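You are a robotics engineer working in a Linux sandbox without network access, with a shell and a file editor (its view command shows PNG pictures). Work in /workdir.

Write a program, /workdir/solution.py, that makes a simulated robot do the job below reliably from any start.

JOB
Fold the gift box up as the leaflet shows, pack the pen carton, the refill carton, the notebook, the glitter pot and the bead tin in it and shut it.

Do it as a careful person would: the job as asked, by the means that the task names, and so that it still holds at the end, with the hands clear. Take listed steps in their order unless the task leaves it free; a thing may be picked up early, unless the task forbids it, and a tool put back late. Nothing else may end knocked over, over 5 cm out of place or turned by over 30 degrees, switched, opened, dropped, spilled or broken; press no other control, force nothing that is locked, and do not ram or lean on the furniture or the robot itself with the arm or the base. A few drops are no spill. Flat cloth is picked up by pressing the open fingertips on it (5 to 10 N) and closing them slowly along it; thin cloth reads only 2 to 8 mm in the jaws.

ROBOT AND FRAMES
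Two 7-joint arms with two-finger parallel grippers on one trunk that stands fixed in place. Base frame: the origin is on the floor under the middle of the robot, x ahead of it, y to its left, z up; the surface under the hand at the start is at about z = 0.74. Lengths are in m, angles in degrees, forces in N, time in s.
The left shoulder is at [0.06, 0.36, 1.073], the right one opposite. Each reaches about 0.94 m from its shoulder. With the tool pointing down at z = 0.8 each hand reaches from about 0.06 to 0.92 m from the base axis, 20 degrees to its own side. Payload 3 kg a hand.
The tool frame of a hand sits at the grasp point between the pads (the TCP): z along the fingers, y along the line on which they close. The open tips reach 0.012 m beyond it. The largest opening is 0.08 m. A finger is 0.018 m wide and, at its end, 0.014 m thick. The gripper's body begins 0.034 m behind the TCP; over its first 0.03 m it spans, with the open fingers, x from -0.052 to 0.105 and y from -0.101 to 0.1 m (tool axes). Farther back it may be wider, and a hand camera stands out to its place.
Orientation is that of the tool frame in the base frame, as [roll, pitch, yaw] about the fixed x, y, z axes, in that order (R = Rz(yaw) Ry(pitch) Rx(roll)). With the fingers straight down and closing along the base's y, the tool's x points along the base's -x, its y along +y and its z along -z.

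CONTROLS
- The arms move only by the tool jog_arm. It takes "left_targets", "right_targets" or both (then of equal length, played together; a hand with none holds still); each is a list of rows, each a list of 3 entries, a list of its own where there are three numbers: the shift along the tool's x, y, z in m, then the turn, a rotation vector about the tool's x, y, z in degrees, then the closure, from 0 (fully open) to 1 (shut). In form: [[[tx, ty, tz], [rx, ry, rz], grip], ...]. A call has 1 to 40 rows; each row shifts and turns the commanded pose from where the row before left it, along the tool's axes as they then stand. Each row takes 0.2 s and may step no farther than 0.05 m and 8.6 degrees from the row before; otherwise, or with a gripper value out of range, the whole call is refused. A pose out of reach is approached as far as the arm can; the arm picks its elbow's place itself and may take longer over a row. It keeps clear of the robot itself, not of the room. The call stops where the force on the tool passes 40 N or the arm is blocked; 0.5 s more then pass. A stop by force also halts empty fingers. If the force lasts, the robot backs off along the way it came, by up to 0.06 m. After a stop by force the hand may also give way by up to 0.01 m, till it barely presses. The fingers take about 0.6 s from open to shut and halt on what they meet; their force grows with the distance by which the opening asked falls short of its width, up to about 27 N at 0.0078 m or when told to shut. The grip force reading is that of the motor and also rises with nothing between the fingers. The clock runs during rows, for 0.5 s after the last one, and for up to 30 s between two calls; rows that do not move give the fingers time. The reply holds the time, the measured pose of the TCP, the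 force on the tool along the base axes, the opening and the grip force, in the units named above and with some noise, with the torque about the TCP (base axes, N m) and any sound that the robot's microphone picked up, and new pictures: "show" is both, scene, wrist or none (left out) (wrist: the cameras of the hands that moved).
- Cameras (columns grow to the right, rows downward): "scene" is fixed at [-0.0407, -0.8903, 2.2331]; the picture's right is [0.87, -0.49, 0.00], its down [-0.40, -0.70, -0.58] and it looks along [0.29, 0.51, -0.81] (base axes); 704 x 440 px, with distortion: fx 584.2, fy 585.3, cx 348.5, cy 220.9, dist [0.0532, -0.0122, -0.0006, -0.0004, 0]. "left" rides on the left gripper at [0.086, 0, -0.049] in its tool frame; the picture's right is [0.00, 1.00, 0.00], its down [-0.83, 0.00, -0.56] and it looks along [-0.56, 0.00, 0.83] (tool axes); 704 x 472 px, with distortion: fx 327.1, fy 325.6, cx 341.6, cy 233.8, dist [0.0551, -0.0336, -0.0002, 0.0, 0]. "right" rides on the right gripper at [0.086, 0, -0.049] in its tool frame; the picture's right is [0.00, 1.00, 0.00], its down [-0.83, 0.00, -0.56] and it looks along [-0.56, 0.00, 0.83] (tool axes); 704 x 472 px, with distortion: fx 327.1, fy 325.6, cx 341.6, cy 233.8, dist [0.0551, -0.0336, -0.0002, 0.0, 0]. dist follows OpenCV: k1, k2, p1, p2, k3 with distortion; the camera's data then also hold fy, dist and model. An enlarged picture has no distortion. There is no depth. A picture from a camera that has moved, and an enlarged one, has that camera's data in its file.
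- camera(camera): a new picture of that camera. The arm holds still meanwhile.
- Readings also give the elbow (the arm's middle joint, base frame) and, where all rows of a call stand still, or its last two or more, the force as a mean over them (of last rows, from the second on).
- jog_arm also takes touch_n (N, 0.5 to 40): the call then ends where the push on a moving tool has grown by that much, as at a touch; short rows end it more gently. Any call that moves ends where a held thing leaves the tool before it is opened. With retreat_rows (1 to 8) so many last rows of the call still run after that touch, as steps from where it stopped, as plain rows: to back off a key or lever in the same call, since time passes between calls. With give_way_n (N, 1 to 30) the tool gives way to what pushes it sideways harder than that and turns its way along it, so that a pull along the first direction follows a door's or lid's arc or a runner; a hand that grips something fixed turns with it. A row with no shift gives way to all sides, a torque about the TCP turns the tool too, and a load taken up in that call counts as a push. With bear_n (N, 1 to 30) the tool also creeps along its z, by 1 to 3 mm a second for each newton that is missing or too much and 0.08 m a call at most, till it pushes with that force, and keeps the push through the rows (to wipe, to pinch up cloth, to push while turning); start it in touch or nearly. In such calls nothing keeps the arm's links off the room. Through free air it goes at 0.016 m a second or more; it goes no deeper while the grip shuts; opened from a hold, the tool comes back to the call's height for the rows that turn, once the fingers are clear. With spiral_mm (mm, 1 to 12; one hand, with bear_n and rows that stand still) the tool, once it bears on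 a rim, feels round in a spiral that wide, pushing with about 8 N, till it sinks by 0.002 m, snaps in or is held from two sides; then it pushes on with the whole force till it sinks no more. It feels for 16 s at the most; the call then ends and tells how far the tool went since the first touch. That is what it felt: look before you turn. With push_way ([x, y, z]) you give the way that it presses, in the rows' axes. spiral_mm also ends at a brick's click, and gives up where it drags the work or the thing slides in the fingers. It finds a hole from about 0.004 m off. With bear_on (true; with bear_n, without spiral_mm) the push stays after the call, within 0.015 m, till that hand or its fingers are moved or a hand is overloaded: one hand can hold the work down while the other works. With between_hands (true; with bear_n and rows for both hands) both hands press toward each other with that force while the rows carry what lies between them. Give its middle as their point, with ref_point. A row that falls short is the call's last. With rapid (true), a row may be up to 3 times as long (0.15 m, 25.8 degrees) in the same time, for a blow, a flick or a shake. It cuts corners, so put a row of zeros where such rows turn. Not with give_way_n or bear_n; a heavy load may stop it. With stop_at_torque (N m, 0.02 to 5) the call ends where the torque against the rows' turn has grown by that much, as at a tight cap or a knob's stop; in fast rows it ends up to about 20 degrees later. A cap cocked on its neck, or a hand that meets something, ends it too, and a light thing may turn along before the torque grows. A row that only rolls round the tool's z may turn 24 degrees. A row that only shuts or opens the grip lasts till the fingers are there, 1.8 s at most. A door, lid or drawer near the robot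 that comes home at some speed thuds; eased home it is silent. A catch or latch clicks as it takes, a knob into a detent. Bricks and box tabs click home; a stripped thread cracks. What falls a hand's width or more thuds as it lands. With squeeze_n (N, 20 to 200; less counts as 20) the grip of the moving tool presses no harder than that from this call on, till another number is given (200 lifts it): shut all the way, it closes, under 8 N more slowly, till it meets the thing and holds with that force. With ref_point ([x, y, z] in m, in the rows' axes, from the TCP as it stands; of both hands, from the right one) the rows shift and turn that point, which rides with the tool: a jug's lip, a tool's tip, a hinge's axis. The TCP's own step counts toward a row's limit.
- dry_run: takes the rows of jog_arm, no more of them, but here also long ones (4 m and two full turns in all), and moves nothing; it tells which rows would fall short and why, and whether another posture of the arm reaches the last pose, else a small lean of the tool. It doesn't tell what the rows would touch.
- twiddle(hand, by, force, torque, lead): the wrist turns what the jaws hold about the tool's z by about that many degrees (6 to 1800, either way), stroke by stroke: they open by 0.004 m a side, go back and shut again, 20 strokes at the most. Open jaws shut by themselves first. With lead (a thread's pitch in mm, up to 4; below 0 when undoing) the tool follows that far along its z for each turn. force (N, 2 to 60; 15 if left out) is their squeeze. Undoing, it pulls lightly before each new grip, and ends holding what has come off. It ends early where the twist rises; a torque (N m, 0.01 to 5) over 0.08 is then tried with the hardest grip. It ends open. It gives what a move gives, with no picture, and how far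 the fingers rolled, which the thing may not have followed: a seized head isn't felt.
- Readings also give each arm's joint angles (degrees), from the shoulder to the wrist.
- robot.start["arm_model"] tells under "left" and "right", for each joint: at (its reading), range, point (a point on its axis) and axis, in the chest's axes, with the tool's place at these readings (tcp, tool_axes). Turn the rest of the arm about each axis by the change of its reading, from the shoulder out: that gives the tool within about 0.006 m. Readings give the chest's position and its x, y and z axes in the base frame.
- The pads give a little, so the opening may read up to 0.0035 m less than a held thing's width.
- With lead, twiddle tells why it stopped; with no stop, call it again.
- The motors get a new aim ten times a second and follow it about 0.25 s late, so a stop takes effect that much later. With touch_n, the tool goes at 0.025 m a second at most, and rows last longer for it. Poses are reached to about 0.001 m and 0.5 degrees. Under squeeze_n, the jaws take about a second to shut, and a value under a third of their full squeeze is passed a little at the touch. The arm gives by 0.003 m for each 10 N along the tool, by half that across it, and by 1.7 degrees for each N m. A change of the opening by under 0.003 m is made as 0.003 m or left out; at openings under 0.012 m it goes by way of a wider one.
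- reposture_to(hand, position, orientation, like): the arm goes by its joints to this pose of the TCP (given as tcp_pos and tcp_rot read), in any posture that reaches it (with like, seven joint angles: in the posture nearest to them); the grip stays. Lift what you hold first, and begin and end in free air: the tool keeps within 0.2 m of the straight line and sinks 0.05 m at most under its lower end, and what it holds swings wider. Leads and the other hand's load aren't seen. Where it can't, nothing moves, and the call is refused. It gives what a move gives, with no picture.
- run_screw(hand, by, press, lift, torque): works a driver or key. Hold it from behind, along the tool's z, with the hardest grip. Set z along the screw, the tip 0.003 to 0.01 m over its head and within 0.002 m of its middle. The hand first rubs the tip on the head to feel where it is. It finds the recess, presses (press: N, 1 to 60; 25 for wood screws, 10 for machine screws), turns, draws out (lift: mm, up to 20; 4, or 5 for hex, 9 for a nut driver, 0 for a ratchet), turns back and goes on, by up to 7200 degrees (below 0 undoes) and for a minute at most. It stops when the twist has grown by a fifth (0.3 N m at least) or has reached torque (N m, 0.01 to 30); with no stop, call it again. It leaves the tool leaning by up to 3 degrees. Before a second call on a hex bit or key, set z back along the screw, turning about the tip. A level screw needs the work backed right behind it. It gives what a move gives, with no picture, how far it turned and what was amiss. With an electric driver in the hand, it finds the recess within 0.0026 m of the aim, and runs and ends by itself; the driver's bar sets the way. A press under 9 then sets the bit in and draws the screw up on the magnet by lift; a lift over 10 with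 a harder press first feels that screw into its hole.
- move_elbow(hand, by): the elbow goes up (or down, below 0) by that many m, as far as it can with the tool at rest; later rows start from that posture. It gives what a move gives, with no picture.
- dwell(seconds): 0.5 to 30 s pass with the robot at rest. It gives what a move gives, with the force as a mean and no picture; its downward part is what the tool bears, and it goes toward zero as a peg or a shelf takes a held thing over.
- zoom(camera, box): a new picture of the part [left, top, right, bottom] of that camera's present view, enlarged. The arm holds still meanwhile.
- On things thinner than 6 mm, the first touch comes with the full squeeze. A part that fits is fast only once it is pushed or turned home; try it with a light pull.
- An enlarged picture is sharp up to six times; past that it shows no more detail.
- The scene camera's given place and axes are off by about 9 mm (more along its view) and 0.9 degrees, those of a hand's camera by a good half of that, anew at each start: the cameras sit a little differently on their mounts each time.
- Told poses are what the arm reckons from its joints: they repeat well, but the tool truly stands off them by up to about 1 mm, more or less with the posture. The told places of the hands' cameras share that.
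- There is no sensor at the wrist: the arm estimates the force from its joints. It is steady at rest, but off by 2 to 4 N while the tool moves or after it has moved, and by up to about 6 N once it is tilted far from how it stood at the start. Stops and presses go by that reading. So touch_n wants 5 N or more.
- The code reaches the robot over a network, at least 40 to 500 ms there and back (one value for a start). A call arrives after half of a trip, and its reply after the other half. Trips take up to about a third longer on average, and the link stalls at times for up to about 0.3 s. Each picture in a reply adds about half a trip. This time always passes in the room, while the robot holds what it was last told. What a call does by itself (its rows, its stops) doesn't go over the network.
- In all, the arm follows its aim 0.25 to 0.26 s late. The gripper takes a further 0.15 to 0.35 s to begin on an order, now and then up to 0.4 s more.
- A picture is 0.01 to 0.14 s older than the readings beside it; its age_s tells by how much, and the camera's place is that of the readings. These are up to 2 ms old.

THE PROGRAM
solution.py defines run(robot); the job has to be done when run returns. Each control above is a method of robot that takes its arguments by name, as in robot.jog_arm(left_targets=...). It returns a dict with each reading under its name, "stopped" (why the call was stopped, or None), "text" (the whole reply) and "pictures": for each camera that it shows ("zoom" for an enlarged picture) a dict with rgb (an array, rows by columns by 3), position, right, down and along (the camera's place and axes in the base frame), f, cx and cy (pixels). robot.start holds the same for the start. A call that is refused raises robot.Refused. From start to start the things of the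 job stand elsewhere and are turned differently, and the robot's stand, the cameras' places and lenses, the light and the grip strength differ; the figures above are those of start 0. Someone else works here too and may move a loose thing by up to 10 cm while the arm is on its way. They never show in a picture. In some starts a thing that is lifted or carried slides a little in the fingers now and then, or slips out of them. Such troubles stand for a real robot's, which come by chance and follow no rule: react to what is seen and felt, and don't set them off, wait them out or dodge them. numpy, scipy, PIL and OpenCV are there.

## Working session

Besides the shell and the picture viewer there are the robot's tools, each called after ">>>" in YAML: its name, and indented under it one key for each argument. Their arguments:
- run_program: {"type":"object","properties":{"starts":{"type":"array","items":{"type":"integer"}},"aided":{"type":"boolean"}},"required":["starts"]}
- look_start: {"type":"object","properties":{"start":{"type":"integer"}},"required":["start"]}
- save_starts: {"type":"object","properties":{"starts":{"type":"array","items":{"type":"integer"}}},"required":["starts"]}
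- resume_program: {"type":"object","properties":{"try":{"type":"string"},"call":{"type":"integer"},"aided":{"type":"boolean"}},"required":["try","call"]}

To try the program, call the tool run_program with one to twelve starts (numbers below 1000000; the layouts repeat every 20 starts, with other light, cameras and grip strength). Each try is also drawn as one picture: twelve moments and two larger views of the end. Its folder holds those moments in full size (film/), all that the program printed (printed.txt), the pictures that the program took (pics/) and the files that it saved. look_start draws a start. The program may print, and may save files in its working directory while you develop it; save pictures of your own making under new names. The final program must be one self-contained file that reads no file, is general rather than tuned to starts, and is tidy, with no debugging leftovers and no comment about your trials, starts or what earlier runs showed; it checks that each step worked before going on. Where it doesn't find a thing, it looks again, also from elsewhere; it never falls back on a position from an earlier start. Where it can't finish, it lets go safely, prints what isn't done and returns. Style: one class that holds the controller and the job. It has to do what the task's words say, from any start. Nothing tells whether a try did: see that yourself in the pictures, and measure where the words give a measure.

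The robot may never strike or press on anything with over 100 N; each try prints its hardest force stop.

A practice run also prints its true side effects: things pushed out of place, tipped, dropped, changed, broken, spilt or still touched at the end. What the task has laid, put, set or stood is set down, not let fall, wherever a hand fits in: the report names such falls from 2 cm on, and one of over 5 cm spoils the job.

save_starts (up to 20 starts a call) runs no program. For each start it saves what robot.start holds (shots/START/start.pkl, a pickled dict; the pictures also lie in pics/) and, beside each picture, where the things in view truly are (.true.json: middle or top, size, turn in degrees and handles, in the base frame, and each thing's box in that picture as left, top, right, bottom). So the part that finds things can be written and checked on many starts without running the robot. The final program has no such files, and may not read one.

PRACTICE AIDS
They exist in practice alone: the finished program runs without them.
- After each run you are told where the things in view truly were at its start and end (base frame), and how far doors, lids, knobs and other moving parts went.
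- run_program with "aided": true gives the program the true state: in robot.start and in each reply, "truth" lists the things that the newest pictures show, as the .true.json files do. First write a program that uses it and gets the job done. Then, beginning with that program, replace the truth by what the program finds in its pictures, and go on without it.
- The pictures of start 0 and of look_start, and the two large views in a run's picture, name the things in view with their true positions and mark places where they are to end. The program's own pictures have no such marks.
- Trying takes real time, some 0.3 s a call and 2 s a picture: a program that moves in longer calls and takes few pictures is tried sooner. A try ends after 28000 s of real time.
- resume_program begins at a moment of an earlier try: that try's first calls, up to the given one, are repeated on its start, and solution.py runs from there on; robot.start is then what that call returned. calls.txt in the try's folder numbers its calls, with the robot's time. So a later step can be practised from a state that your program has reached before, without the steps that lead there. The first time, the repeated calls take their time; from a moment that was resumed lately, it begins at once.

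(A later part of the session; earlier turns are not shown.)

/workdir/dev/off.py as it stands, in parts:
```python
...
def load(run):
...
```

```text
truly, at the start (base frame, m): gift box middle [0.584, -0.045, 0.741], turned 148.0 degrees; pen carton middle [0.555, 0.315, 0.768], turned 116.0 degrees; gift box inside top [0.583, -0.047, 0.743], turned 148.0 degrees; refill carton middle [0.61, 0.333, 0.766], turned 119.0 degrees; notebook middle [0.71, 0.343, 0.766], turned 122.0 degrees; glitter pot middle [0.644, 0.413, 0.767], turned 118.0 degrees; bead tin middle [0.71, 0.449, 0.767], turned 118.0 degrees; gift box right back ear middle [0.422, -0.087, 0.741], turned to 0.0 degrees (shut 90.0, open 0.0); gift box right side middle [0.485, 0.015, 0.741], turned to 0.0 degrees (shut 90.0, open 0.0); order board middle [0.648, 0.364, 0.749], turned 118.0 degrees; gift box back wall middle [0.52, -0.148, 0.741], turned to -0.0 degrees (shut 90.0, open 0.0); gift box right lid wing middle [0.368, -0.194, 0.741], turned to 0.0 degrees (shut 90.0, open 0.0); gift box lid middle [0.46, -0.246, 0.741], turned to -0.0 degrees (shut 90.0, open 0.0); gift box right front ear middle [0.549, 0.12, 0.741], turned to -0.0 degrees (shut 90.0, open 0.0); gift box front wall middle [0.647, 0.058, 0.741], turned to -0.0 degrees (shut 90.0, open 0.0); gift box left back ear middle [0.619, -0.208, 0.741], turned to 0.0 degrees (shut 90.0, open 0.0)
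truly, at the end (base frame, m): gift box wall top middle [0.591, 0.091, 0.79], turned to 81.1 degrees (shut 90.0, open 0.0); gift box front wall middle [0.591, 0.095, 0.766], turned to 89.5 degrees (shut 90.0, open 0.0); gift box inner wall middle [0.591, 0.088, 0.767], turned to 97.9 degrees (shut 90.0, open 0.0); gift box lid flap middle [0.591, 0.083, 0.77], turned to 87.2 degrees (shut 90.0, open 0.0); gift box lid middle [0.589, -0.009, 0.79], turned to 92.4 degrees (shut 90.0, open 0.0); order board middle [0.648, 0.364, 0.749], turned 118.0 degrees; gift box left lid wing middle [0.675, -0.008, 0.771], turned to 92.6 degrees (shut 90.0, open 0.0); gift box right lid wing middle [0.502, -0.004, 0.771], turned to 90.9 degrees (shut 90.0, open 0.0); gift box left side middle [0.681, -0.004, 0.766], turned to 89.2 degrees (shut 90.0, open 0.0); gift box right side middle [0.497, 0.0, 0.766], turned to 89.3 degrees (shut 90.0, open 0.0); gift box back wall middle [0.587, -0.1, 0.766], turned to 87.4 degrees (shut 90.0, open 0.0); gift box leaflet middle [0.964, -0.014, 0.873], turned -89.0 degrees
truly, parts that move: gift box right back ear turns from 90 (shut) to 0 (open) degrees: 0 at the start, -20.4 to 153.1 on the way, 89.4 at the end; gift box right side turns from 90 (shut) to 0 (open) degrees: 0 at the start, 0 to 143.5 on the way, 89.3 at the end; gift box back wall turns from 90 (shut) to 0 (open) degrees: -0 at the start, -0.2 to 90.5 on the way, 87.4 at the end; gift box right lid wing turns from 90 (shut) to 0 (open) degrees: 0 at the start, 0 to 155.5 on the way, 90.9 at the end; gift box lid turns from 90 (shut) to 0 (open) degrees: -0 at the start, -1.6 to 92.4 on the way, 92.4 at the end; gift box right front ear turns from 90 (shut) to 0 (open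) degrees: -0 at the start, -20.5 to 153.8 on the way, 89.6 at the end; gift box front wall turns from 90 (shut) to 0 (open) degrees: -0 at the start, -0 to 90 on the way, 89.5 at the end; gift box left back ear turns from 90 (shut) to 0 (open) degrees: 0 at the start, -27.9 to 153.2 on the way, 89.4 at the end
The box is folded, packed and shut.

start 154: the program ran to its end; ended at 846 s after 476 calls; force stops 1, the hardest at 40 N; side effects: none; picture: runs/117_start154/film.png
truly, at the start (base frame, m): gift box middle [0.666, -0.146, 0.741], turned 171.0 degrees; pen carton middle [0.605, 0.249, 0.768], turned 88.0 degrees; gift box inside top [0.666, -0.147, 0.743], turned 171.0 degrees; refill carton middle [0.662, 0.239, 0.766], turned 91.0 degrees; notebook middle [0.755, 0.201, 0.766], turned 94.0 degrees; glitter pot middle [0.73, 0.294, 0.767], turned 90.0 degrees; bead tin middle [0.805, 0.295, 0.767], turned 90.0 degrees; gift box right side middle [0.552, -0.127, 0.741], turned to 0.0 degrees (shut 90.0, open 0.0); gift box right front ear middle [0.572, -0.006, 0.741], turned to -0.0 degrees (shut 90.0, open 0.0); gift box right back ear middle [0.533, -0.246, 0.741], turned to 0.0 degrees (shut 90.0, open 0.0); order board middle [0.71, 0.249, 0.749], turned 90.0 degrees; gift box front wall middle [0.686, -0.027, 0.741], turned to -0.0 degrees (shut 90.0, open 0.0); gift box wall top middle [0.69, 0.0, 0.741], turned to -0.0 degrees (shut 90.0, open 0.0); gift box back wall middle [0.647, -0.265, 0.741], turned to -0.0 degrees (shut 90.0, open 0.0); gift box inner wall middle [0.695, 0.027, 0.741], turned to 0.0 degrees (shut 90.0, open 0.0); gift box right lid wing middle [0.523, -0.365, 0.741], turned to 0.0 degrees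 (shut 90.0, open 0.0)
truly, at the end (base frame, m): gift box middle [0.584, -0.013, 0.741], turned 179.0 degrees; gift box wall top middle [0.586, 0.081, 0.79], turned to 88.3 degrees (shut 90.0, open 0.0); gift box front wall middle [0.587, 0.084, 0.766], turned to 89.4 degrees (shut 90.0, open 0.0); gift box inner wall middle [0.586, 0.077, 0.766], turned to 90.8 degrees (shut 90.0, open 0.0); gift box lid flap middle [0.586, 0.072, 0.77], turned to 87.0 degrees (shut 90.0, open 0.0); order board middle [0.71, 0.249, 0.749], turned 90.0 degrees; gift box lid middle [0.584, -0.02, 0.79], turned to 92.6 degrees (shut 90.0, open 0.0); gift box right lid wing middle [0.497, -0.015, 0.771], turned to 87.7 degrees (shut 90.0, open 0.0); gift box right side middle [0.493, -0.011, 0.766], turned to 89.3 degrees (shut 90.0, open 0.0); gift box left lid wing middle [0.671, -0.019, 0.771], turned to 90.3 degrees (shut 90.0, open 0.0); gift box left side middle [0.676, -0.015, 0.766], turned to 89.2 degrees (shut 90.0, open 0.0); gift box back wall middle [0.582, -0.111, 0.766], turned to 87.3 degrees (shut 90.0, open 0.0)
truly, parts that move: gift box right side turns from 90 (shut) to 0 (open) degrees: 0 at the start, 0 to 143.6 on the way, 89.3 at the end; gift box right front ear turns from 90 (shut) to 0 (open) degrees: -0 at the start, -21 to 152.7 on the way, 89.6 at the end; gift box right back ear turns from 90 (shut) to 0 (open) degrees: 0 at the start, -21 to 153.1 on the way, 89.4 at the end; gift box front wall turns from 90 (shut) to 0 (open) degrees: -0 at the start, -0 to 89.8 on the way, 89.4 at the end; gift box wall top turns from 90 (shut) to 0 (open) degrees: -0 at the start, -0 to 90 on the way, 88.3 at the end; gift box back wall turns from 90 (shut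) to 0 (open) degrees: -0 at the start, -0.3 to 90.5 on the way, 87.3 at the end; gift box inner wall turns from 90 (shut) to 0 (open) degrees: 0 at the start, 0 to 108.8 on the way, 90.8 at the end; gift box right lid wing turns from 90 (shut) to 0 (open) degrees: 0 at the start, 0 to 150.4 on the way, 87.7 at the end
Could not fold the flap: stopped in row 18 (right hand): the force on the tool passed its limit at 40 N (the readings are from after the stop); the commanded pose is now the measured one.
The box is folded, packed and shut.

start 155: the program ran to its end; ended at 825 s after 488 calls; force stops 0; side effects: none; picture: runs/117_start155/film.png
truly, at the start (base frame, m): gift box middle [0.41, -0.128, 0.741], turned -168.0 degrees; pen carton middle [0.436, 0.179, 0.768], turned 97.0 degrees; gift box inside top [0.41, -0.13, 0.743], turned -168.0 degrees; refill carton middle [0.494, 0.178, 0.766], turned 99.0 degrees; notebook middle [0.591, 0.154, 0.766], turned 103.0 degrees; glitter pot middle [0.552, 0.243, 0.767], turned 99.0 degrees; bead tin middle [0.627, 0.254, 0.767], turned 99.0 degrees; gift box left side middle [0.523, -0.104, 0.741], turned to 0.0 degrees (shut 90.0, open 0.0); gift box left front ear middle [0.498, 0.016, 0.741], turned to -0.0 degrees (shut 90.0, open 0.0); gift box leaflet middle [0.697, -0.218, 0.873], turned -85.0 degrees; order board middle [0.54, 0.195, 0.749], turned 99.0 degrees; gift box left back ear middle [0.548, -0.222, 0.741], turned to 0.0 degrees (shut 90.0, open 0.0); gift box front wall middle [0.386, -0.01, 0.741], turned to -0.0 degrees (shut 90.0, open 0.0); gift box wall top middle [0.38, 0.017, 0.741], turned to -0.0 degrees (shut 90.0, open 0.0); gift box back wall middle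 [0.435, -0.246, 0.741], turned to -0.0 degrees (shut 90.0, open 0.0); gift box inner wall middle [0.375, 0.044, 0.741], turned to 0.0 degrees (shut 90.0, open 0.0)
truly, at the end (base frame, m): gift box middle [0.388, -0.13, 0.741], turned 178.0 degrees; gift box wall top middle [0.392, -0.036, 0.79], turned to 88.8 degrees (shut 90.0, open 0.0); gift box lid flap middle [0.392, -0.044, 0.779], turned to 88.9 degrees (shut 90.0, open 0.0); gift box front wall middle [0.392, -0.033, 0.766], turned to 89.4 degrees (shut 90.0, open 0.0); gift box lid middle [0.388, -0.137, 0.794], turned to 89.9 degrees (shut 90.0, open 0.0); order board middle [0.54, 0.195, 0.749], turned 99.0 degrees; gift box right lid wing middle [0.302, -0.129, 0.775], turned to 91.4 degrees (shut 90.0, open 0.0); gift box left lid wing middle [0.475, -0.136, 0.775], turned to 90.3 degrees (shut 90.0, open 0.0); gift box right side middle [0.297, -0.126, 0.766], turned to 89.5 degrees (shut 90.0, open 0.0); gift box left side middle [0.48, -0.133, 0.766], turned to 89.1 degrees (shut 90.0, open 0.0); gift box back wall middle [0.384, -0.227, 0.766], turned to 87.1 degrees (shut 90.0, open 0.0); gift box leaflet middle [0.697, -0.218, 0.873], turned -85.0 degrees
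truly, parts that move: gift box left side turns from 90 (shut) to 0 (open) degrees: 0 at the start, 0 to 146.6 on the way, 89.1 at the end; gift box left front ear turns from 90 (shut) to 0 (open) degrees: -0 at the start, -27.9 to 152.5 on the way, 89.6 at the end; gift box left back ear turns from 90 (shut) to 0 (open) degrees: 0 at the start, -27.9 to 154.3 on the way, 89.4 at the end; gift box front wall turns from 90 (shut) to 0 (open) degrees: -0 at the start, -0 to 89.5 on the way, 89.4 at the end; gift box wall top turns from 90 (shut) to 0 (open) degrees: -0 at the start, -0 to 90.2 on the way, 88.8 at the end; gift box back wall turns from 90 (shut) to 0 (open) degrees: -0 at the start, -0.2 to 90.5 on the way, 87.1 at the end; gift box inner wall turns from 90 (shut) to 0 (open) degrees: 0 at the start, 0 to 100.5 on the way, 90.4 at the end; gift box right side turns from 90 (shut) to 0 (open) degrees: 0 at the start, 0 to 146.8 on the way, 89.5 at the end
Could not shut the lid: a pose of the left hand is out of reach.
Could not shut the lid: a pose of the left hand is out of reach.
Could not shut the lid: a pose of the left hand is out of reach.
Could not shut the lid: a pose of the left hand is out of reach.
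Not done: shut the lid.

start 156: the program ran to its end; ended at 763 s after 428 calls; force stops 0; side effects: none; picture: runs/117_start156/film.png
truly, at the start (base frame, m): gift box middle [0.465, -0.149, 0.741], turned 173.0 degrees; pen carton middle [0.641, 0.237, 0.768], turned -90.0 degrees; gift box inside top [0.465, -0.15, 0.743], turned 173.0 degrees; refill carton middle [0.583, 0.245, 0.766], turned -87.0 degrees; notebook middle [0.489, 0.279, 0.766], turned -84.0 degrees; glitter pot middle [0.518, 0.187, 0.767], turned -88.0 degrees; bead tin middle [0.443, 0.184, 0.767], turned -88.0 degrees; order board middle [0.536, 0.233, 0.749], turned -88.0 degrees; gift box front wall middle [0.48, -0.029, 0.741], turned to -0.0 degrees (shut 90.0, open 0.0); gift box left side middle [0.58, -0.163, 0.741], turned to 0.0 degrees (shut 90.0, open 0.0); gift box wall top middle [0.484, -0.002, 0.741], turned to -0.0 degrees (shut 90.0, open 0.0); gift box left front ear middle [0.595, -0.042, 0.741], turned to -0.0 degrees (shut 90.0, open 0.0); gift box inner wall middle [0.487, 0.025, 0.741], turned to 0.0 degrees (shut 90.0, open 0.0); gift box right side middle [0.351, -0.134, 0.741], turned to 0.0 degrees (shut 90.0, open 0.0); gift box right front ear middle [0.366, -0.013, 0.741], turned to -0.0 degrees (shut 90.0, open 0.0); gift box back wall middle [0.45, -0.269, 0.741], turned to -0.0 degrees (shut 90.0, open 0.0)
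truly, at the end (base frame, m): gift box middle [0.474, -0.141, 0.741], turned 178.0 degrees; gift box wall top middle [0.478, -0.048, 0.79], turned to 89.2 degrees (shut 90.0, open 0.0); gift box front wall middle [0.478, -0.045, 0.766], turned to 89.4 degrees (shut 90.0, open 0.0); gift box inner wall middle [0.477, -0.052, 0.766], turned to 90.0 degrees (shut 90.0, open 0.0); gift box lid flap middle [0.477, -0.056, 0.77], turned to 86.9 degrees (shut 90.0, open 0.0); gift box lid middle [0.474, -0.149, 0.789], turned to 92.7 degrees (shut 90.0, open 0.0); order board middle [0.536, 0.233, 0.749], turned -88.0 degrees; gift box left lid wing middle [0.561, -0.149, 0.771], turned to 88.8 degrees (shut 90.0, open 0.0); gift box left side middle [0.566, -0.145, 0.766], turned to 89.2 degrees (shut 90.0, open 0.0); gift box right lid wing middle [0.386, -0.142, 0.771], turned to 88.5 degrees (shut 90.0, open 0.0); gift box right side middle [0.382, -0.138, 0.766], turned to 89.2 degrees (shut 90.0, open 0.0); gift box back wall middle [0.47, -0.239, 0.766], turned to 87.4 degrees (shut 90.0, open 0.0); gift box leaflet middle [0.826, -0.202, 0.873], turned -76.0 degrees
truly, parts that move: gift box front wall turns from 90 (shut) to 0 (open) degrees: -0 at the start, -0 to 89.5 on the way, 89.4 at the end; gift box left side turns from 90 (shut) to 0 (open) degrees: 0 at the start, 0 to 146 on the way, 89.2 at the end; gift box wall top turns from 90 (shut) to 0 (open) degrees: -0 at the start, -0 to 90.4 on the way, 89.2 at the end; gift box left front ear turns from 90 (shut) to 0 (open) degrees: -0 at the start, -27.3 to 153.1 on the way, 89.6 at the end; gift box inner wall turns from 90 (shut) to 0 (open) degrees: 0 at the start, 0 to 100.1 on the way, 90 at the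 end; gift box right side turns from 90 (shut) to 0 (open) degrees: 0 at the start, 0 to 145.8 on the way, 89.2 at the end; gift box right front ear turns from 90 (shut) to 0 (open) degrees: -0 at the start, -26.9 to 153.1 on the way, 89.6 at the end; gift box back wall turns from 90 (shut) to 0 (open) degrees: -0 at the start, -0.2 to 90.5 on the way, 87.4 at the end
The box is folded, packed and shut.

start 158: the program ran to its end; ended at 798 s after 471 calls; force stops 0; side effects: none; picture: runs/117_start158/film.png
truly, at the start (base frame, m): gift box middle [0.6, -0.156, 0.741], turned 163.0 degrees; pen carton middle [0.582, 0.12, 0.768], turned 149.0 degrees; gift box inside top [0.6, -0.158, 0.743], turned 163.0 degrees; refill carton middle [0.618, 0.165, 0.766], turned 152.0 degrees; notebook middle [0.696, 0.229, 0.766], turned 156.0 degrees; glitter pot middle [0.602, 0.251, 0.767], turned 152.0 degrees; bead tin middle [0.637, 0.317, 0.767], turned 152.0 degrees; gift box right side middle [0.49, -0.122, 0.741], turned to 0.0 degrees (shut 90.0, open 0.0); gift box right back ear middle [0.455, -0.237, 0.741], turned to 0.0 degrees (shut 90.0, open 0.0); gift box back wall middle [0.565, -0.272, 0.741], turned to -0.0 degrees (shut 90.0, open 0.0); gift box right front ear middle [0.526, -0.005, 0.741], turned to -0.0 degrees (shut 90.0, open 0.0); gift box front wall middle [0.636, -0.041, 0.741], turned to -0.0 degrees (shut 90.0, open 0.0); gift box left side middle [0.711, -0.19, 0.741], turned to 0.0 degrees (shut 90.0, open 0.0); gift box left back ear middle [0.676, -0.305, 0.741], turned to 0.0 degrees (shut 90.0, open 0.0); gift box wall top middle [0.644, -0.014, 0.741], turned to -0.0 degrees (shut 90.0, open 0.0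); gift box right lid wing middle [0.429, -0.354, 0.741], turned to 0.0 degrees (shut 90.0, open 0.0)
truly, at the end (base frame, m): gift box middle [0.548, -0.084, 0.741], turned 178.0 degrees; gift box wall top middle [0.551, 0.01, 0.79], turned to 89.3 degrees (shut 90.0, open 0.0); gift box front wall middle [0.551, 0.013, 0.766], turned to 89.4 degrees (shut 90.0, open 0.0); gift box inner wall middle [0.551, 0.006, 0.766], turned to 89.8 degrees (shut 90.0, open 0.0); gift box lid flap middle [0.551, 0.002, 0.77], turned to 87.0 degrees (shut 90.0, open 0.0); order board middle [0.632, 0.221, 0.749], turned 152.0 degrees; gift box lid middle [0.548, -0.091, 0.789], turned to 92.6 degrees (shut 90.0, open 0.0); gift box left lid wing middle [0.634, -0.09, 0.771], turned to 91.1 degrees (shut 90.0, open 0.0); gift box right lid wing middle [0.461, -0.085, 0.771], turned to 90.1 degrees (shut 90.0, open 0.0); gift box left side middle [0.64, -0.086, 0.766], turned to 89.2 degrees (shut 90.0, open 0.0); gift box right side middle [0.456, -0.081, 0.766], turned to 89.7 degrees (shut 90.0, open 0.0); gift box back wall middle [0.545, -0.181, 0.766], turned to 87.4 degrees (shut 90.0, open 0.0)
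truly, parts that move: gift box right side turns from 90 (shut) to 0 (open) degrees: 0 at the start, 0 to 146.7 on the way, 89.7 at the end; gift box right back ear turns from 90 (shut) to 0 (open) degrees: 0 at the start, -27.9 to 152.7 on the way, 89.4 at the end; gift box back wall turns from 90 (shut) to 0 (open) degrees: -0 at the start, -0.2 to 90.5 on the way, 87.4 at the end; gift box right front ear turns from 90 (shut) to 0 (open) degrees: -0 at the start, -27.9 to 153.4 on the way, 89.6 at the end; gift box front wall turns from 90 (shut) to 0 (open) degrees: -0 at the start, -0 to 89.5 on the way, 89.4 at the end; gift box left side turns from 90 (shut) to 0 (open) degrees: 0 at the start, 0 to 145.9 on the way, 89.2 at the end; gift box left back ear turns from 90 (shut) to 0 (open) degrees: 0 at the start, -26.9 to 153.7 on the way, 89.4 at the end; gift box wall top turns from 90 (shut) to 0 (open) degrees: -0 at the start, -0 to 90.3 on the way, 89.3 at the end
The box is folded, packed and shut.

start 159: the program ran to its end; ended at 1051 s after 532 calls; force stops 0; side effects: none; picture: runs/117_start159/film.png
truly, at the start (base frame, m): gift box middle [0.36, -0.163, 0.741], turned -174.0 degrees; pen carton middle [0.435, 0.169, 0.768], turned 96.0 degrees; gift box inside top [0.36, -0.165, 0.743], turned -174.0 degrees; refill carton middle [0.493, 0.167, 0.766], turned 99.0 degrees; notebook middle [0.591, 0.142, 0.766], turned 102.0 degrees; glitter pot middle [0.553, 0.231, 0.767], turned 98.0 degrees; bead tin middle [0.627, 0.242, 0.767], turned 98.0 degrees; gift box left side middle [0.475, -0.151, 0.741], turned to 0.0 degrees (shut 90.0, open 0.0); gift box leaflet middle [0.701, -0.287, 0.873], turned -84.0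 degrees; gift box left back ear middle [0.487, -0.271, 0.741], turned to 0.0 degrees (shut 90.0, open 0.0); gift box left front ear middle [0.462, -0.029, 0.741], turned to -0.0 degrees (shut 90.0, open 0.0); order board middle [0.539, 0.184, 0.749], turned 98.0 degrees; gift box back wall middle [0.372, -0.283, 0.741], turned to -0.0 degrees (shut 90.0, open 0.0); gift box front wall middle [0.347, -0.043, 0.741], turned to -0.0 degrees (shut 90.0, open 0.0); gift box wall top middle [0.344, -0.016, 0.741], turned to -0.0 degrees (shut 90.0, open 0.0); gift box left lid wing middle [0.489, -0.39, 0.741], turned to 0.0 degrees (shut 90.0, open 0.0)
truly, at the end (base frame, m): gift box middle [0.379, -0.156, 0.741], turned 178.0 degrees; gift box wall top middle [0.383, -0.062, 0.79], turned to 86.0 degrees (shut 90.0, open 0.0); gift box lid flap middle [0.383, -0.07, 0.778], turned to 88.7 degrees (shut 90.0, open 0.0); gift box front wall middle [0.383, -0.059, 0.766], turned to 89.4 degrees (shut 90.0, open 0.0); gift box inner wall middle [0.383, -0.066, 0.766], turned to 93.1 degrees (shut 90.0, open 0.0); gift box lid middle [0.379, -0.163, 0.794], turned to 90.3 degrees (shut 90.0, open 0.0); gift box right lid wing middle [0.292, -0.155, 0.775], turned to 88.4 degrees (shut 90.0, open 0.0); gift box right side middle [0.287, -0.152, 0.766], turned to 89.4 degrees (shut 90.0, open 0.0); gift box left lid wing middle [0.466, -0.163, 0.775], turned to 89.1 degrees (shut 90.0, open 0.0); gift box left side middle [0.471, -0.16, 0.766], turned to 89.0 degrees (shut 90.0, open 0.0); order board middle [0.539, 0.184, 0.749], turned 98.0 degrees; gift box back wall middle [0.375, -0.253, 0.766], turned to 87.2 degrees (shut 90.0, open 0.0); gift box leaflet middle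 [0.701, -0.287, 0.873], turned -84.0 degrees
truly, parts that move: gift box left side turns from 90 (shut) to 0 (open) degrees: 0 at the start, 0 to 146.1 on the way, 89 at the end; gift box left back ear turns from 90 (shut) to 0 (open) degrees: 0 at the start, -27.6 to 151.9 on the way, 89.4 at the end; gift box left front ear turns from 90 (shut) to 0 (open) degrees: -0 at the start, -27.6 to 151.7 on the way, 89.6 at the end; gift box back wall turns from 90 (shut) to 0 (open) degrees: -0 at the start, -0.3 to 90.5 on the way, 87.2 at the end; gift box front wall turns from 90 (shut) to 0 (open) degrees: -0 at the start, -0 to 89.6 on the way, 89.4 at the end; gift box wall top turns from 90 (shut) to 0 (open) degrees: -0 at the start, -0 to 86.5 on the way, 86 at the end; gift box left lid wing turns from 90 (shut) to 0 (open) degrees: 0 at the start, 0 to 153.1 on the way, 89.1 at the end; gift box inner wall turns from 90 (shut) to 0 (open) degrees: 0 at the start, 0 to 106.5 on the way, 93.1 at the end
Could not shut the lid: a pose of the left hand is out of reach.
Could not shut the lid: a pose of the left hand is out of reach.
Could not shut the lid: a pose of the left hand is out of reach.
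Could not shut the lid: a pose of the left hand is out of reach.
Not done: shut the lid.
```

```bash
cd /workdir; cat src/g_shut.py; tail -50 runs/117_start155/calls.txt | cut -c1-260
```

```text
    # ---------------------------------------------------------------- shutting

    def on_lid(self, wall, fold, length, lean, force=0, above=0):
        """The right hand, leaning back, with its front finger on the lid so far from the lid's crease."""
        axes, total = tool((-1, 0), (0, -lean)), wall + fold
        spot, y, z = on_card((48, wall), (length, fold), off=-HALF - above), 54 if total + lean < 180 else 40, 12
        if total + lean < 104:
            spot, y, z = on_card((48, wall), (184, fold), off=-1), 54 + (183 - length) / 4, length - 171
        way = force * across(total)
        return self.pose('right', (0, -96.5 - spot[0], spot[1]), axes, (0, y * np.sign(axes[1, 1]), z), 80,
                         vec(0, -way[0], way[1]))

    def astride(self, fold, force=0, gap=0.3, above=0):
        """The right hand with one finger on the lid and the other behind the back wall, as a stop for the box."""
        lengths = np.arange(40, 100, 0.1)
        spans = np.array([on_card((48, 90), (length, fold)) - (HALF + gap, 38) for length in lengths])
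        best = np.argmin(abs(np.linalg.norm(spans, axis=1) - 80))
        return self.on_lid(90, fold, lengths[best], bearing(spans[best] * (-1, 1)), force, above)

    def on_flap(self, fold, flap, length, force=0, off=0):
        spot, way = on_card((48, 90), (183.1, fold), (length, flap), off=-HALF - off), force * across(90 + fold + flap)
        return self.pose('left', (0, -96.5 - spot[0], spot[1]), tool((0, 1), (0, 40)), (-9, 0, 12), 50,
                         vec(0, -way[0], way[1]))

    def tuck(self):
        """Swing the lid down and tuck its flap in behind the front wall."""
        def on_wall(z, y=97, force=0):
            return self.pose('left', (0, y, z), tool((0, 1), (0, 40)), (9, 0, 12), 50, -force * UP)

        self.lift_left_elbow()
        self.travel('left', on_wall(70), 120)
        self.lift_left_elbow()
        self.move('left', [on_wall(51), on_wall(51, force=14)], 20)
        wall, fold, flap = (self.angle[name] for name in ('back wall', 'lid', 'flap'))
        first = self.on_lid(wall, fold, 171, 20)
        self.travel('right', first._replace(position=first.position - 20 * spin(self.box[2])[:, 1]), 210)
        way = [self.on_lid(a, max(fold, np.interp(a - wall, (0, 15), (fold, 20))), 171, min(20 + 0.65 * (a - wall), 35))
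               for a in np.arange(wall, 88, 4)]
        self.move('right', way + [self.on_lid(90, max(a, fold), 171, 35) for a in (24, 28)], 100)
        self.move('right', [self.on_lid(90, max(a, fold), np.interp(a, (28, 50), (171, 90)), 35, 1)
                            for a in range(30, 51, 4)], 80)
        self.move('left', [on_wall(52), on_wall(58, 105), on_wall(85, 160)], 60)
        way = [self.astride(a, 2, gap) for a, gap in ((58, 8), (62, 6), (66, 4), (70, 2), (73, 0.3))]
        self.move('right', [self.on_lid(90, 54, 82, 34, 2)] + way, 40)
        self.move('left', [self.on_flap(73, flap, 30, off=10)], 80)
        self.move('left', [self.on_flap(73, a, 30, min((a - flap) / 5, 3)) for a in np.linspace(flap, 101, 7)], 20)
        folds = (75, 77, 79, 81)
        self.move('left', [self.on_flap(a, 101, 30 - (a - 73) * 2.2, 3) for a in folds], 20,
                  other_way=[self.astride(a, 3) for a in folds])
        self.move('left', [self.on_flap(81, 101, 12, off=8), on_wall(85, 160)], 50)
        self.move('right', [self.astride(a, 4) for a in (84, 86)], 10)
        self.wait(4)
        self.move('right', [self.astride(86, gap=6, above=6)], 30)
        self.move('right', [self.shifted('right', 80 * UP)])
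        self.angle.update({'back wall': 88, 'lid': 89, 'flap': 88})

    def shut(self):
        def on_rim(z, force=0):
            return self.pose('left', (0, 87, z), tool((0, 1)), opening=60, push=-force * UP)

        if self.angle['back wall'] + self.angle['lid'] < 160:
            self.rest('left')
            self.measure(**{'back wall': (20, 70)})
            self.tuck()
            self.take_stock(LIDS[3:], **{'back wall': (40, 92)})
        if self.angle['back wall'] + self.angle['lid'] >= 160:
            self.travel('left', on_rim(100), 115)
            self.move('left', [on_rim(52.5), on_rim(52.5, 10)], 25)
            self.wait(3)
            self.move('left', [on_rim(70)], 40)
            self.angle.update({'back wall': 88, 'lid': 92})
            self.take_stock(LIDS[3:], **{'back wall': (40, 92)})
        if self.angle['back wall'] + self.angle['lid'] < 172:
            raise Failed('the lid does not stay down')

    # ---------------------------------------------------------------- the job

    def back_off(self):
        """Let go of the card, and lift both hands clear of it and of each other."""
        self.held = None
        for hand in HANDS:
            if self.aim[hand].opening < 30 and self.width(hand) < 10:
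                self.feel(hand, [self.shifted(hand, 0, 30)] * 3, 80)
        left, right = (self.aim[hand].position for hand in HANDS)
        rise = UP * max(20, 120 - min(left[2], right[2]))
        apart = unit(left - right) * (50, 50, 0) * (np.linalg.norm((left - right)[:2]) < 300)
        ways = [[self.shifted(hand, 0.6 * rise), self.shifted(hand, rise + SIGN[hand] * apart)] for hand in HANDS]
        self.feel('left', ways[0], 80, other_way=ways[1])
        for hand in HANDS:
            self.settle(hand)

    def steps(self):
        """Each step, and how to find out how far it has got before it is tried again."""
        def stock(*names, variants=({},), low=0, high=110):
            return partial(self.take_stock, variants, **dict.fromkeys(names, (low, high)))

        steps = [('find the card', self.survey, self.back_off)]
        for sx, side in SIDE.items():
            steps += [(f'fold the {side} side', partial(self.fold_side, sx), stock(f'{side} side'))]
        for sy, end in END.items():
            ears = [f'{side} {end} ear' for side in SIDE.values()]
            steps += [(f'fold the {end} ears', partial(self.fold_ears, sy), stock(*ears, low=-12))]
        steps += [('fold the front wall', self.fold_front, self.take_stock_of_front)]
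        for sx, side in reversed(SIDE.items()):
            steps += [(f'fold the {side} wing', partial(self.fold_wing, sx), stock(f'{side} wing'))]
        steps += [('fold the flap', self.fold_flap, stock('flap')),
                  ('raise the lid', self.raise_lid, stock('back wall', variants=LIDS[:3], high=60))]
        steps += [(f'pack the {name}', partial(self.pack, name), self.look) for name in ITEMS]
        return steps + [('check the order', self.check_order, self.look),
                        ('shut the lid', self.shut, stock('back wall', variants=LIDS, low=20, high=92))]

    def attempt(self, task, step, take_stock):
        for again in range(4):
            try:
                if again:
                    take_stock()
                step()
                return True
            except (Failed, ValueError) as failure:
                print(f'Could not {task}: {failure}.')
                self.back_off()
        return False

    def run(self):
        steps = self.steps()
        while steps and self.attempt(*steps[0]):
            steps.pop(0)
        if self.in_hand and self.holds(self.in_hand):
            with suppress(Failed):
                self.put_back(self.in_hand)
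        self.back_off()
        print(f'Not done: {", ".join(step[0] for step in steps)}.' if steps else 'The box is folded, packed and shut.')


def run(robot):
    GiftBox(robot).run()
439 747.6 s move_elbow
440 750.0 s jog_arm
441 752.5 s move_elbow
442 754.5 s jog_arm
443 759.0 s jog_arm
444 763.6 s jog_arm
445 766.3 s jog_arm
446 768.5 s jog_arm
447 770.5 s jog_arm
448 771.6 s jog_arm
449 774.0 s jog_arm
450 775.4 s jog_arm
451 777.7 s jog_arm
452 778.8 s jog_arm
453 783.5 s dwell
454 784.5 s jog_arm
455 786.0 s jog_arm
456 788.2 s jog_arm
457 793.2 s jog_arm
458 793.2 s camera
459 793.3 s camera
460 793.5 s camera
461 793.6 s camera
462 796.0 s jog_arm
463 796.7 s jog_arm
464 798.9 s jog_arm
465 801.6 s jog_arm
466 801.7 s camera
467 801.8 s camera
468 802.0 s camera
469 802.1 s camera
470 806.0 s jog_arm
471 807.1 s jog_arm
472 808.6 s jog_arm
473 811.5 s jog_arm
474 811.5 s camera
475 811.6 s camera
476 811.8 s camera
477 811.9 s camera
478 815.0 s jog_arm
479 815.7 s jog_arm
480 817.2 s jog_arm
481 820.0 s jog_arm
482 820.0 s camera
483 820.1 s camera
484 820.4 s camera
485 820.5 s camera
486 823.7 s jog_arm
487 824.5 s jog_arm
488 825.2 s jog_arm
```

View /workdir/runs/117_start155/film.png

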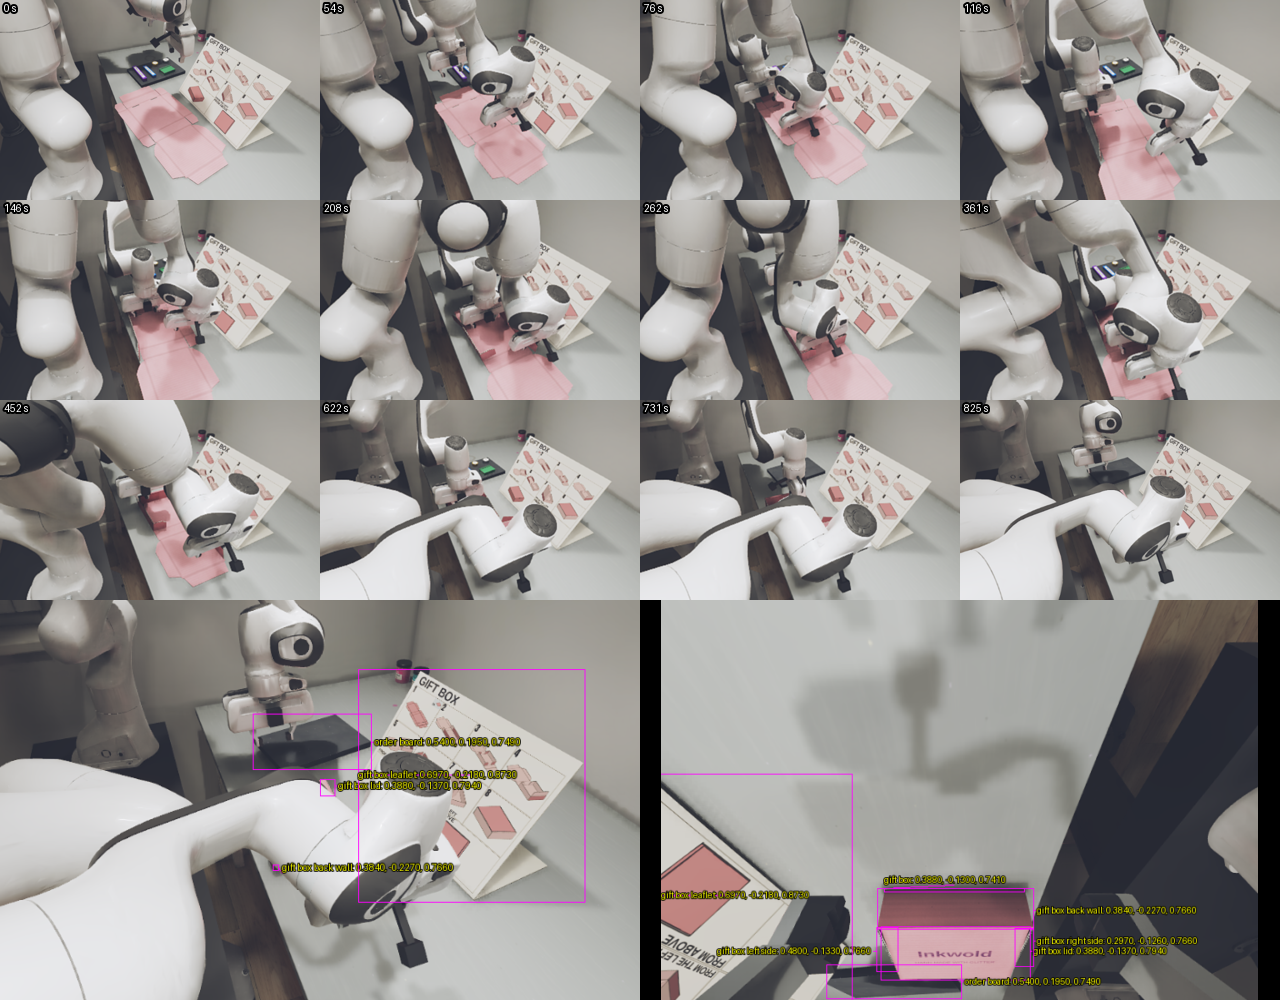

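```bash
cd /workdir; cat dev/mk.py; cat tmp/mk_roll.py; ls runs/117_start155/ runs/117_start155/pics | tail -20; cat runs/117_start155/pics/$(ls runs/117_start155/pics | grep json | tail -1); python3 - <<'E'
import pickle,glob
s=pickle.load(open(glob.glob('shots/*/start.pkl')[0],'rb'))
print(s['arm_model']['left']['range'])
E
```

```text
"""mk.py final | mk.py [k=v ...] [from=run:task] [main=file]"""
import sys,glob,pickle
src=''.join(open(f).read() for f in sorted(glob.glob('/workdir/src/*.py')))
if sys.argv[1:]!=['final']:
    o=dict(VERBOSE=0,PROBE=0,LOUD=1,TRUTH=0,TRIES=3,FIRST=None,LAST=None,STATE=None); extra='MAIN=None\n'
    for a in sys.argv[1:]:
        k,v=a.split('=',1)
        if k=='from':
            r,t=v.split(':'); D=pickle.load(open(glob.glob(f'/workdir/runs/{r}/dev.pkl')[0],'rb')); t=[x for x in D['states'] if t in x][0]
            n,st=D['states'][t]; o.update(FIRST=t,STATE=dict(n=n,state=st,model=D['model'])); print('resume',r,'call',n,t)
        elif k=='main': extra=open(v).read()
        else: o[k.upper()]=int(v) if v.isdigit() else v
    src+=open('/workdir/dev/wrap.py').read()+''.join(f'{k}={v!r}\n' for k,v in o.items())+extra
open('/workdir/solution.py','w').write(src); compile(src,'s','exec')
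import sys,pickle,subprocess
D=pickle.load(open('/workdir/runs/106_start129/dev.pkl','rb'))
body=open(sys.argv[1]).read()
head='''
MODEL=%r
_run=run
def run(robot):
    robot.start.setdefault('arm_model',MODEL); _run(robot)
NAMES=('front wall','wall top','inner wall','near front ear','far front ear','near side','far side')
pad = Pad('left', (0, 96.5), (0, 1), (-1, 0))
def prep(d):
    d.task='x'
    for c in ('left','right','scene'): d.call('camera',camera=c)
    d.box=d.tbox(); d.angle.update({n:d.T[TN[n]]['now'] for n in PANELS if TN[n] in d.T})
    d.held=('right',(0,-78)); print(d.box,{SHORT[n]:round(a) for n,a in d.angle.items()})
    d.box0=d.box.copy()
def rep(d,t):
    for c in ('right','left'): d.call('camera',camera=c)
    print(t,d.pad_spot(pad,0,-37),d.force('left'),((d.tbox()-d.box0)@spin(d.box[2]))[:2],' '.join('%%s %%d'%%(SHORT[n],round(d.T[TN[n]]['now'])) for n in NAMES if TN[n] in d.T and d.n-d.fresh[TN[n]]<3))
def stepwise(d,every=2):
    mv=d.move
    def move(h,way,*a,**k):
        if h=='left' and a and a[0] in (40,25,30):
            n=every if a[0]==40 else 1
            for i in range(0,len(way),n):
                try: mv(h,way[i:i+n],*a,**k)
                finally: rep(d,'%%d.%%d'%%(a[0],i))
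        else: mv(h,way,*a,**k)
    d.move=move
''' % (D['model'],)
open('/workdir/tmp/m_x.py','w').write(head+body)
subprocess.run(['python3','dev/mk.py','truth=0','loud=0','verbose=0','tries=1','main=tmp/m_x.py'])
518_left.json
518_left.png
519_right.json
519_right.png
525_left.json
525_left.png
526_right.json
526_right.png
527_left.json
527_left.png
528_right.json
528_right.png
533_left.json
533_left.png
534_right.json
534_right.png
535_left.json
535_left.png
536_right.json
536_right.png
{"position": [0.3708, -0.5693, 0.8953], "right": [-0.9991, 0.0418, 0.0018], "down": [0.0313, 0.718, 0.6953], "along": [0.0278, 0.6949, -0.7186], "f": 327.1, "cx": 341.6, "cy": 233.8, "fy": 325.6, "dist": [0.0551, -0.0336, -0.0002, 0.0, 0], "model": "radial", "age_s": 0.029}[[-164.0, 164.0], [-99.0, 99.0], [-164.0, 164.0], [6.0, 174.0], [-164.0, 164.0], [-33.0, 179.0], [-209.0, 119.0]]
```

```bash
cd /workdir; grep -n "def take_stock" -A22 src/e_job.py | head -80; grep -n "def look" -A30 src/e_job.py | head -80; grep -n "def make_room" -B45 -A50 src/e_job.py
```

```text
28:    def take_stock(self, variants=({},), **ranges):
29-        """With the hands clear, find the box and measure some of its folds."""
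30-        self.let_go()
31-        self.rest('left')
32-        self.rest('right', 345)
33-        self.look()
34-        if ranges:
35-            self.measure(variants, **ranges)
36-
37-    def overview(self):
38-        """Pictures from high above the table, with both cameras looking straight down."""
39-        axes, ways = tool((-1, 0)) @ turn((0, 34.2, 0)), []
40-        for hand, camera in zip(HANDS, (vec(470, 250, 460), vec(470, -170, 510))):
41-            position = self.aim[hand].position
42-            ways.append([self.shifted(hand, UP * max(0, 300 - position[2])),
43-                         Pose(vec(min(position[0], 550), position[1], 380), self.aim[hand].axes, None),
44-                         Pose(camera - axes @ (86, 0, -49), axes, 80)])
45-        self.move('left', ways[0], 240, other_way=ways[1])
46-        return [self.view(hand) for hand in HANDS]
47-
48-    def survey(self):
49-        """Find the flat card, learn from it how the cameras sit, and find what stands round it."""
50-        above = self.overview()
--
265:    def take_stock_of_front(self):
266-        self.take_stock(CURLS, **{'front wall': (0, 62)})
267-        self.gauge_front(CURLS)
268-
269-    def raise_front(self, pad):
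270-        """Crease the front wall, so that it stays half way up."""
271-        for _ in range(7):
272-            if self.angle['front wall'] < 8:
273-                self.pry('front wall', pad, 100.9, 57)
274-        inner, start = self.on_inner, self.angle['front wall']
275-        if start < 8:
276-            raise Failed('the front wall does not come off the table')
277-        back = partial(self.at, pad, opening=14, y=-21)
278-        self.travel('left', back(inner(start, -3) + (9, -12)), 100)
279-        way = [back(inner(wall, (wall - start) / 5 - 3) + (3, -12)) for wall in np.arange(start, 56, 6)]
280-        way += [back(inner(wall, 11, length), (-2, 0)) for wall, length in ((62, 32), (70, 31), (78, 30), (85, 30))]
281-        self.move('left', way, 80)
282-        self.wait(4)
283-        self.move('left', [back(inner(wall, 1, 32)) for wall in (75, 65, 55, 47)] + [back((85, 80))], 80)
284-        self.gauge_front()
285-        if self.angle['front wall'] < 35:
286-            raise Failed('the front wall does not stay up')
287-
4:    def look(self, hinges=()):
5-        """Find the box anew with both cameras. Gives how far it was from where it was thought to be."""
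6-        return self.locate([self.view(hand) for hand in HANDS], hinges)
7-
8-    def locate(self, views, hinges=()):
9-        before, angles = self.box, dict(self.angle)
10-        self.fit(views, hinges)
11-        count, share = self.agreement(views)
12-        if share < 0.6 and not self.held:
13-            near = self.box, self.angle
14-            self.box, self.angle = before, angles
15-            self.seek_box(views, 120, 30)
16-            self.fit(views, hinges, reaches=(14, 8, 4, 2.5))
17-            if self.agreement(views)[0] < 1.3 * count + 10:
18-                self.box, self.angle = near
19-        return np.linalg.norm((self.box - before) * (1, 1, 4))
20-
21-    def measure(self, variants=({},), **ranges):
22-        """Measure the folds of the named panels, each within a range."""
23-        views = [self.view(hand) for hand in HANDS]
24-        for name, (low, high) in ranges.items():
25-            self.gauge(views, name, low, high, variants)
26-        self.locate(views, [kin for name in ranges for kin in family(name)])
27-
28-    def take_stock(self, variants=({},), **ranges):
29-        """With the hands clear, find the box and measure some of its folds."""
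30-        self.let_go()
31-        self.rest('left')
32-        self.rest('right', 345)
33-        self.look()
34-        if ranges:
57-        for hand, middle in (('right', -120), ('left', 50)):
58-            for joint, y, z in ((85, 80, 110), (0, 0, 200), (-85, -80, 110)):
59-                position = placed((0, middle + y, z + 12), self.box)
60-                camera = along(bearing(position[:2] - SHOULDER[hand]) + 180 + SIGN[hand] * joint)
61-                self.travel(hand, Pose(position, tool(camera), 80), 120)
62-                close.append(self.view(hand))
63-            if hand == 'right':
64-                self.park(hand)
65-        self.rest('left')
66-        self.fit(above + close, reaches=(14, 8, 4, 2.5, 2.5), calibrate=True)
67-        if min(self.agreement([view])[1] for view in above + close) < 0.5:
68-            raise Failed('the pictures do not agree on where the card is')
69-        self.find_white(above[0])
70-        self.find_room(above + close)
71-        self.rest('right')
72-
73-    # ---------------------------------------------------------------- making room
74-
75-    def lack(self, stage, boxes, spare):
76-        """By how much each place of the box falls short of the room that a stage needs, with some to spare."""
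77-        def spread(points):
78-            points = np.array(points, float)
79-            x, y = along(boxes[:, 2]).T[:, None], across(boxes[:, 2]).T[:, None]
80-            flat = boxes[:, None, :2] + points[:, :1] * x + points[:, 1:] * y
81-            return np.dstack([flat, np.zeros(flat.shape[:2])])
82-
83-        room = ROOM[stage]
84-        margins = [((self.leaflet - spread(room.before))[..., :2] @ along(self.leaflet[2])),
85-                   outside(spread(room.off), self.board, BOARD), spread(room.on)[..., 0] - self.table_edge,
86-                   3 * (5 - boxes[:, 2:]), 3 * (boxes[:, 2:] + 13)]
87-        for hand, points in zip(HANDS, room):
88-            radius = np.linalg.norm(spread(points)[..., :2] - SHOULDER[hand], axis=2)
89-            margins += [radius - 310, 770 - radius]
90-        return np.linalg.norm(np.maximum(spare - np.hstack(margins), 0), axis=1)
91-
92-    def best_place(self, stage):
93-        """The nearest place that suits a stage and, as far as may be, those after it."""
94-        steps = np.arange(-130, 131, 10)
95-        boxes = np.stack(np.meshgrid(self.box[0] + steps, self.box[1] + steps, np.arange(-15, 8, 2.5)), -1)
96-        boxes = boxes.reshape(-1, 3)
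97-        later = list(ROOM)[list(ROOM).index(stage) + 1:]
98-        cost = self.lack(stage, boxes, 0) + 0.3 * self.lack(stage, boxes, 20)
99-        cost += 0.04 * sum(self.lack(name, boxes, 10) for name in later)
100-        return boxes[np.argmin(cost + 0.02 * np.linalg.norm((boxes - self.box) * (1, 1, 2), axis=1))]
101-
102:    def make_room(self, stage):
103-        """Where a stage lacks room, slide the box to a better place by its near side."""
104-        goal = self.best_place(stage)
105-        here, there = self.lack(stage, np.array([self.box, goal]), 0)
106-        if here < there + 3:
107-            return
108-
109-        def pinch(opening, z=24):
110-            return self.pose('left', (-92, 20, z), tool((0, 1)), opening=opening)
111-
112-        self.let_go()
113-        self.rest('right', 330)
114-        self.travel('left', pinch(40, 85))
115-        self.look()
116-        self.travel('left', pinch(40), 85)
117-        self.move('left', [pinch(0)] * 4)
118-        gripped = 1 < self.width('left') < 6
119-        if gripped:
120-            self.box = goal
121-            self.move('left', [pinch(0)], 60, 15)
122-        self.move('left', [pinch(24)] * 3 + [pinch(24, 90)], 100)
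123-        self.rest('right', 330)
124-        self.look()
125-        if not gripped:
126-            raise Failed('the side is not between the fingers')
127-
128-    # ---------------------------------------------------------------- folding
129-
130-    def pry(self, name, pad, length, peak, opening=80):
131-        """Lift a panel off the table by friction: press a pad against its edge, rock it up and carry the edge on."""
132-        hand, push, rock = pad.hand, 11, 16
133-        heel = partial(self.at, pad, opening=opening, lean=2.1, x=-8.5, yaw=-5)
134-        toe = partial(heel, x=8.5, yaw=5, pitch=rock)
135-        self.travel(hand, heel((length + 3, 9)))
136-        self.look()
137-        self.move(hand, [heel((length + 3, 7))], 15)
138-        idle = self.force(hand)
139-        self.move(hand, [heel((length + 3, 0.6)), heel((length + 3, 0.4), (0, -5))], 15)
140-        ground = self.pad_spot(pad, -8.5, opening / 2)[1] - 0.1
141-        self.move(hand, [heel((length + 3, ground), (0, -1)), heel((length, ground), (0, -1)),
142-                         heel((length, ground), (-0.7 * push, -2))], 10)
143-        edge = self.pad_spot(pad, -8.5, opening / 2)[0] + 0.04 * (self.force(hand) - idle)[:2] @ pad.outward
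144-        way = [heel((edge, ground), (-push, -1))]
145-        for pitch in range(2, rock + 1, 2):
146-            rise = 17 * along(pitch)[1] + 0.4
147-            way.append(heel((edge - rise ** 2 / 2 / length, ground + rise), (-push, rise / 6), pitch=pitch))
148-        self.move(hand, way, 20, 12)
149-        self.move(hand, [heel((edge - 0.3, ground + rise), (-push, 0.8), pitch=rock, yaw=0),
150-                         toe((edge - 0.3, ground + 0.4), (-push, 0.8))], rate=20)
151-
152-        def arc(angle, out=0):
```

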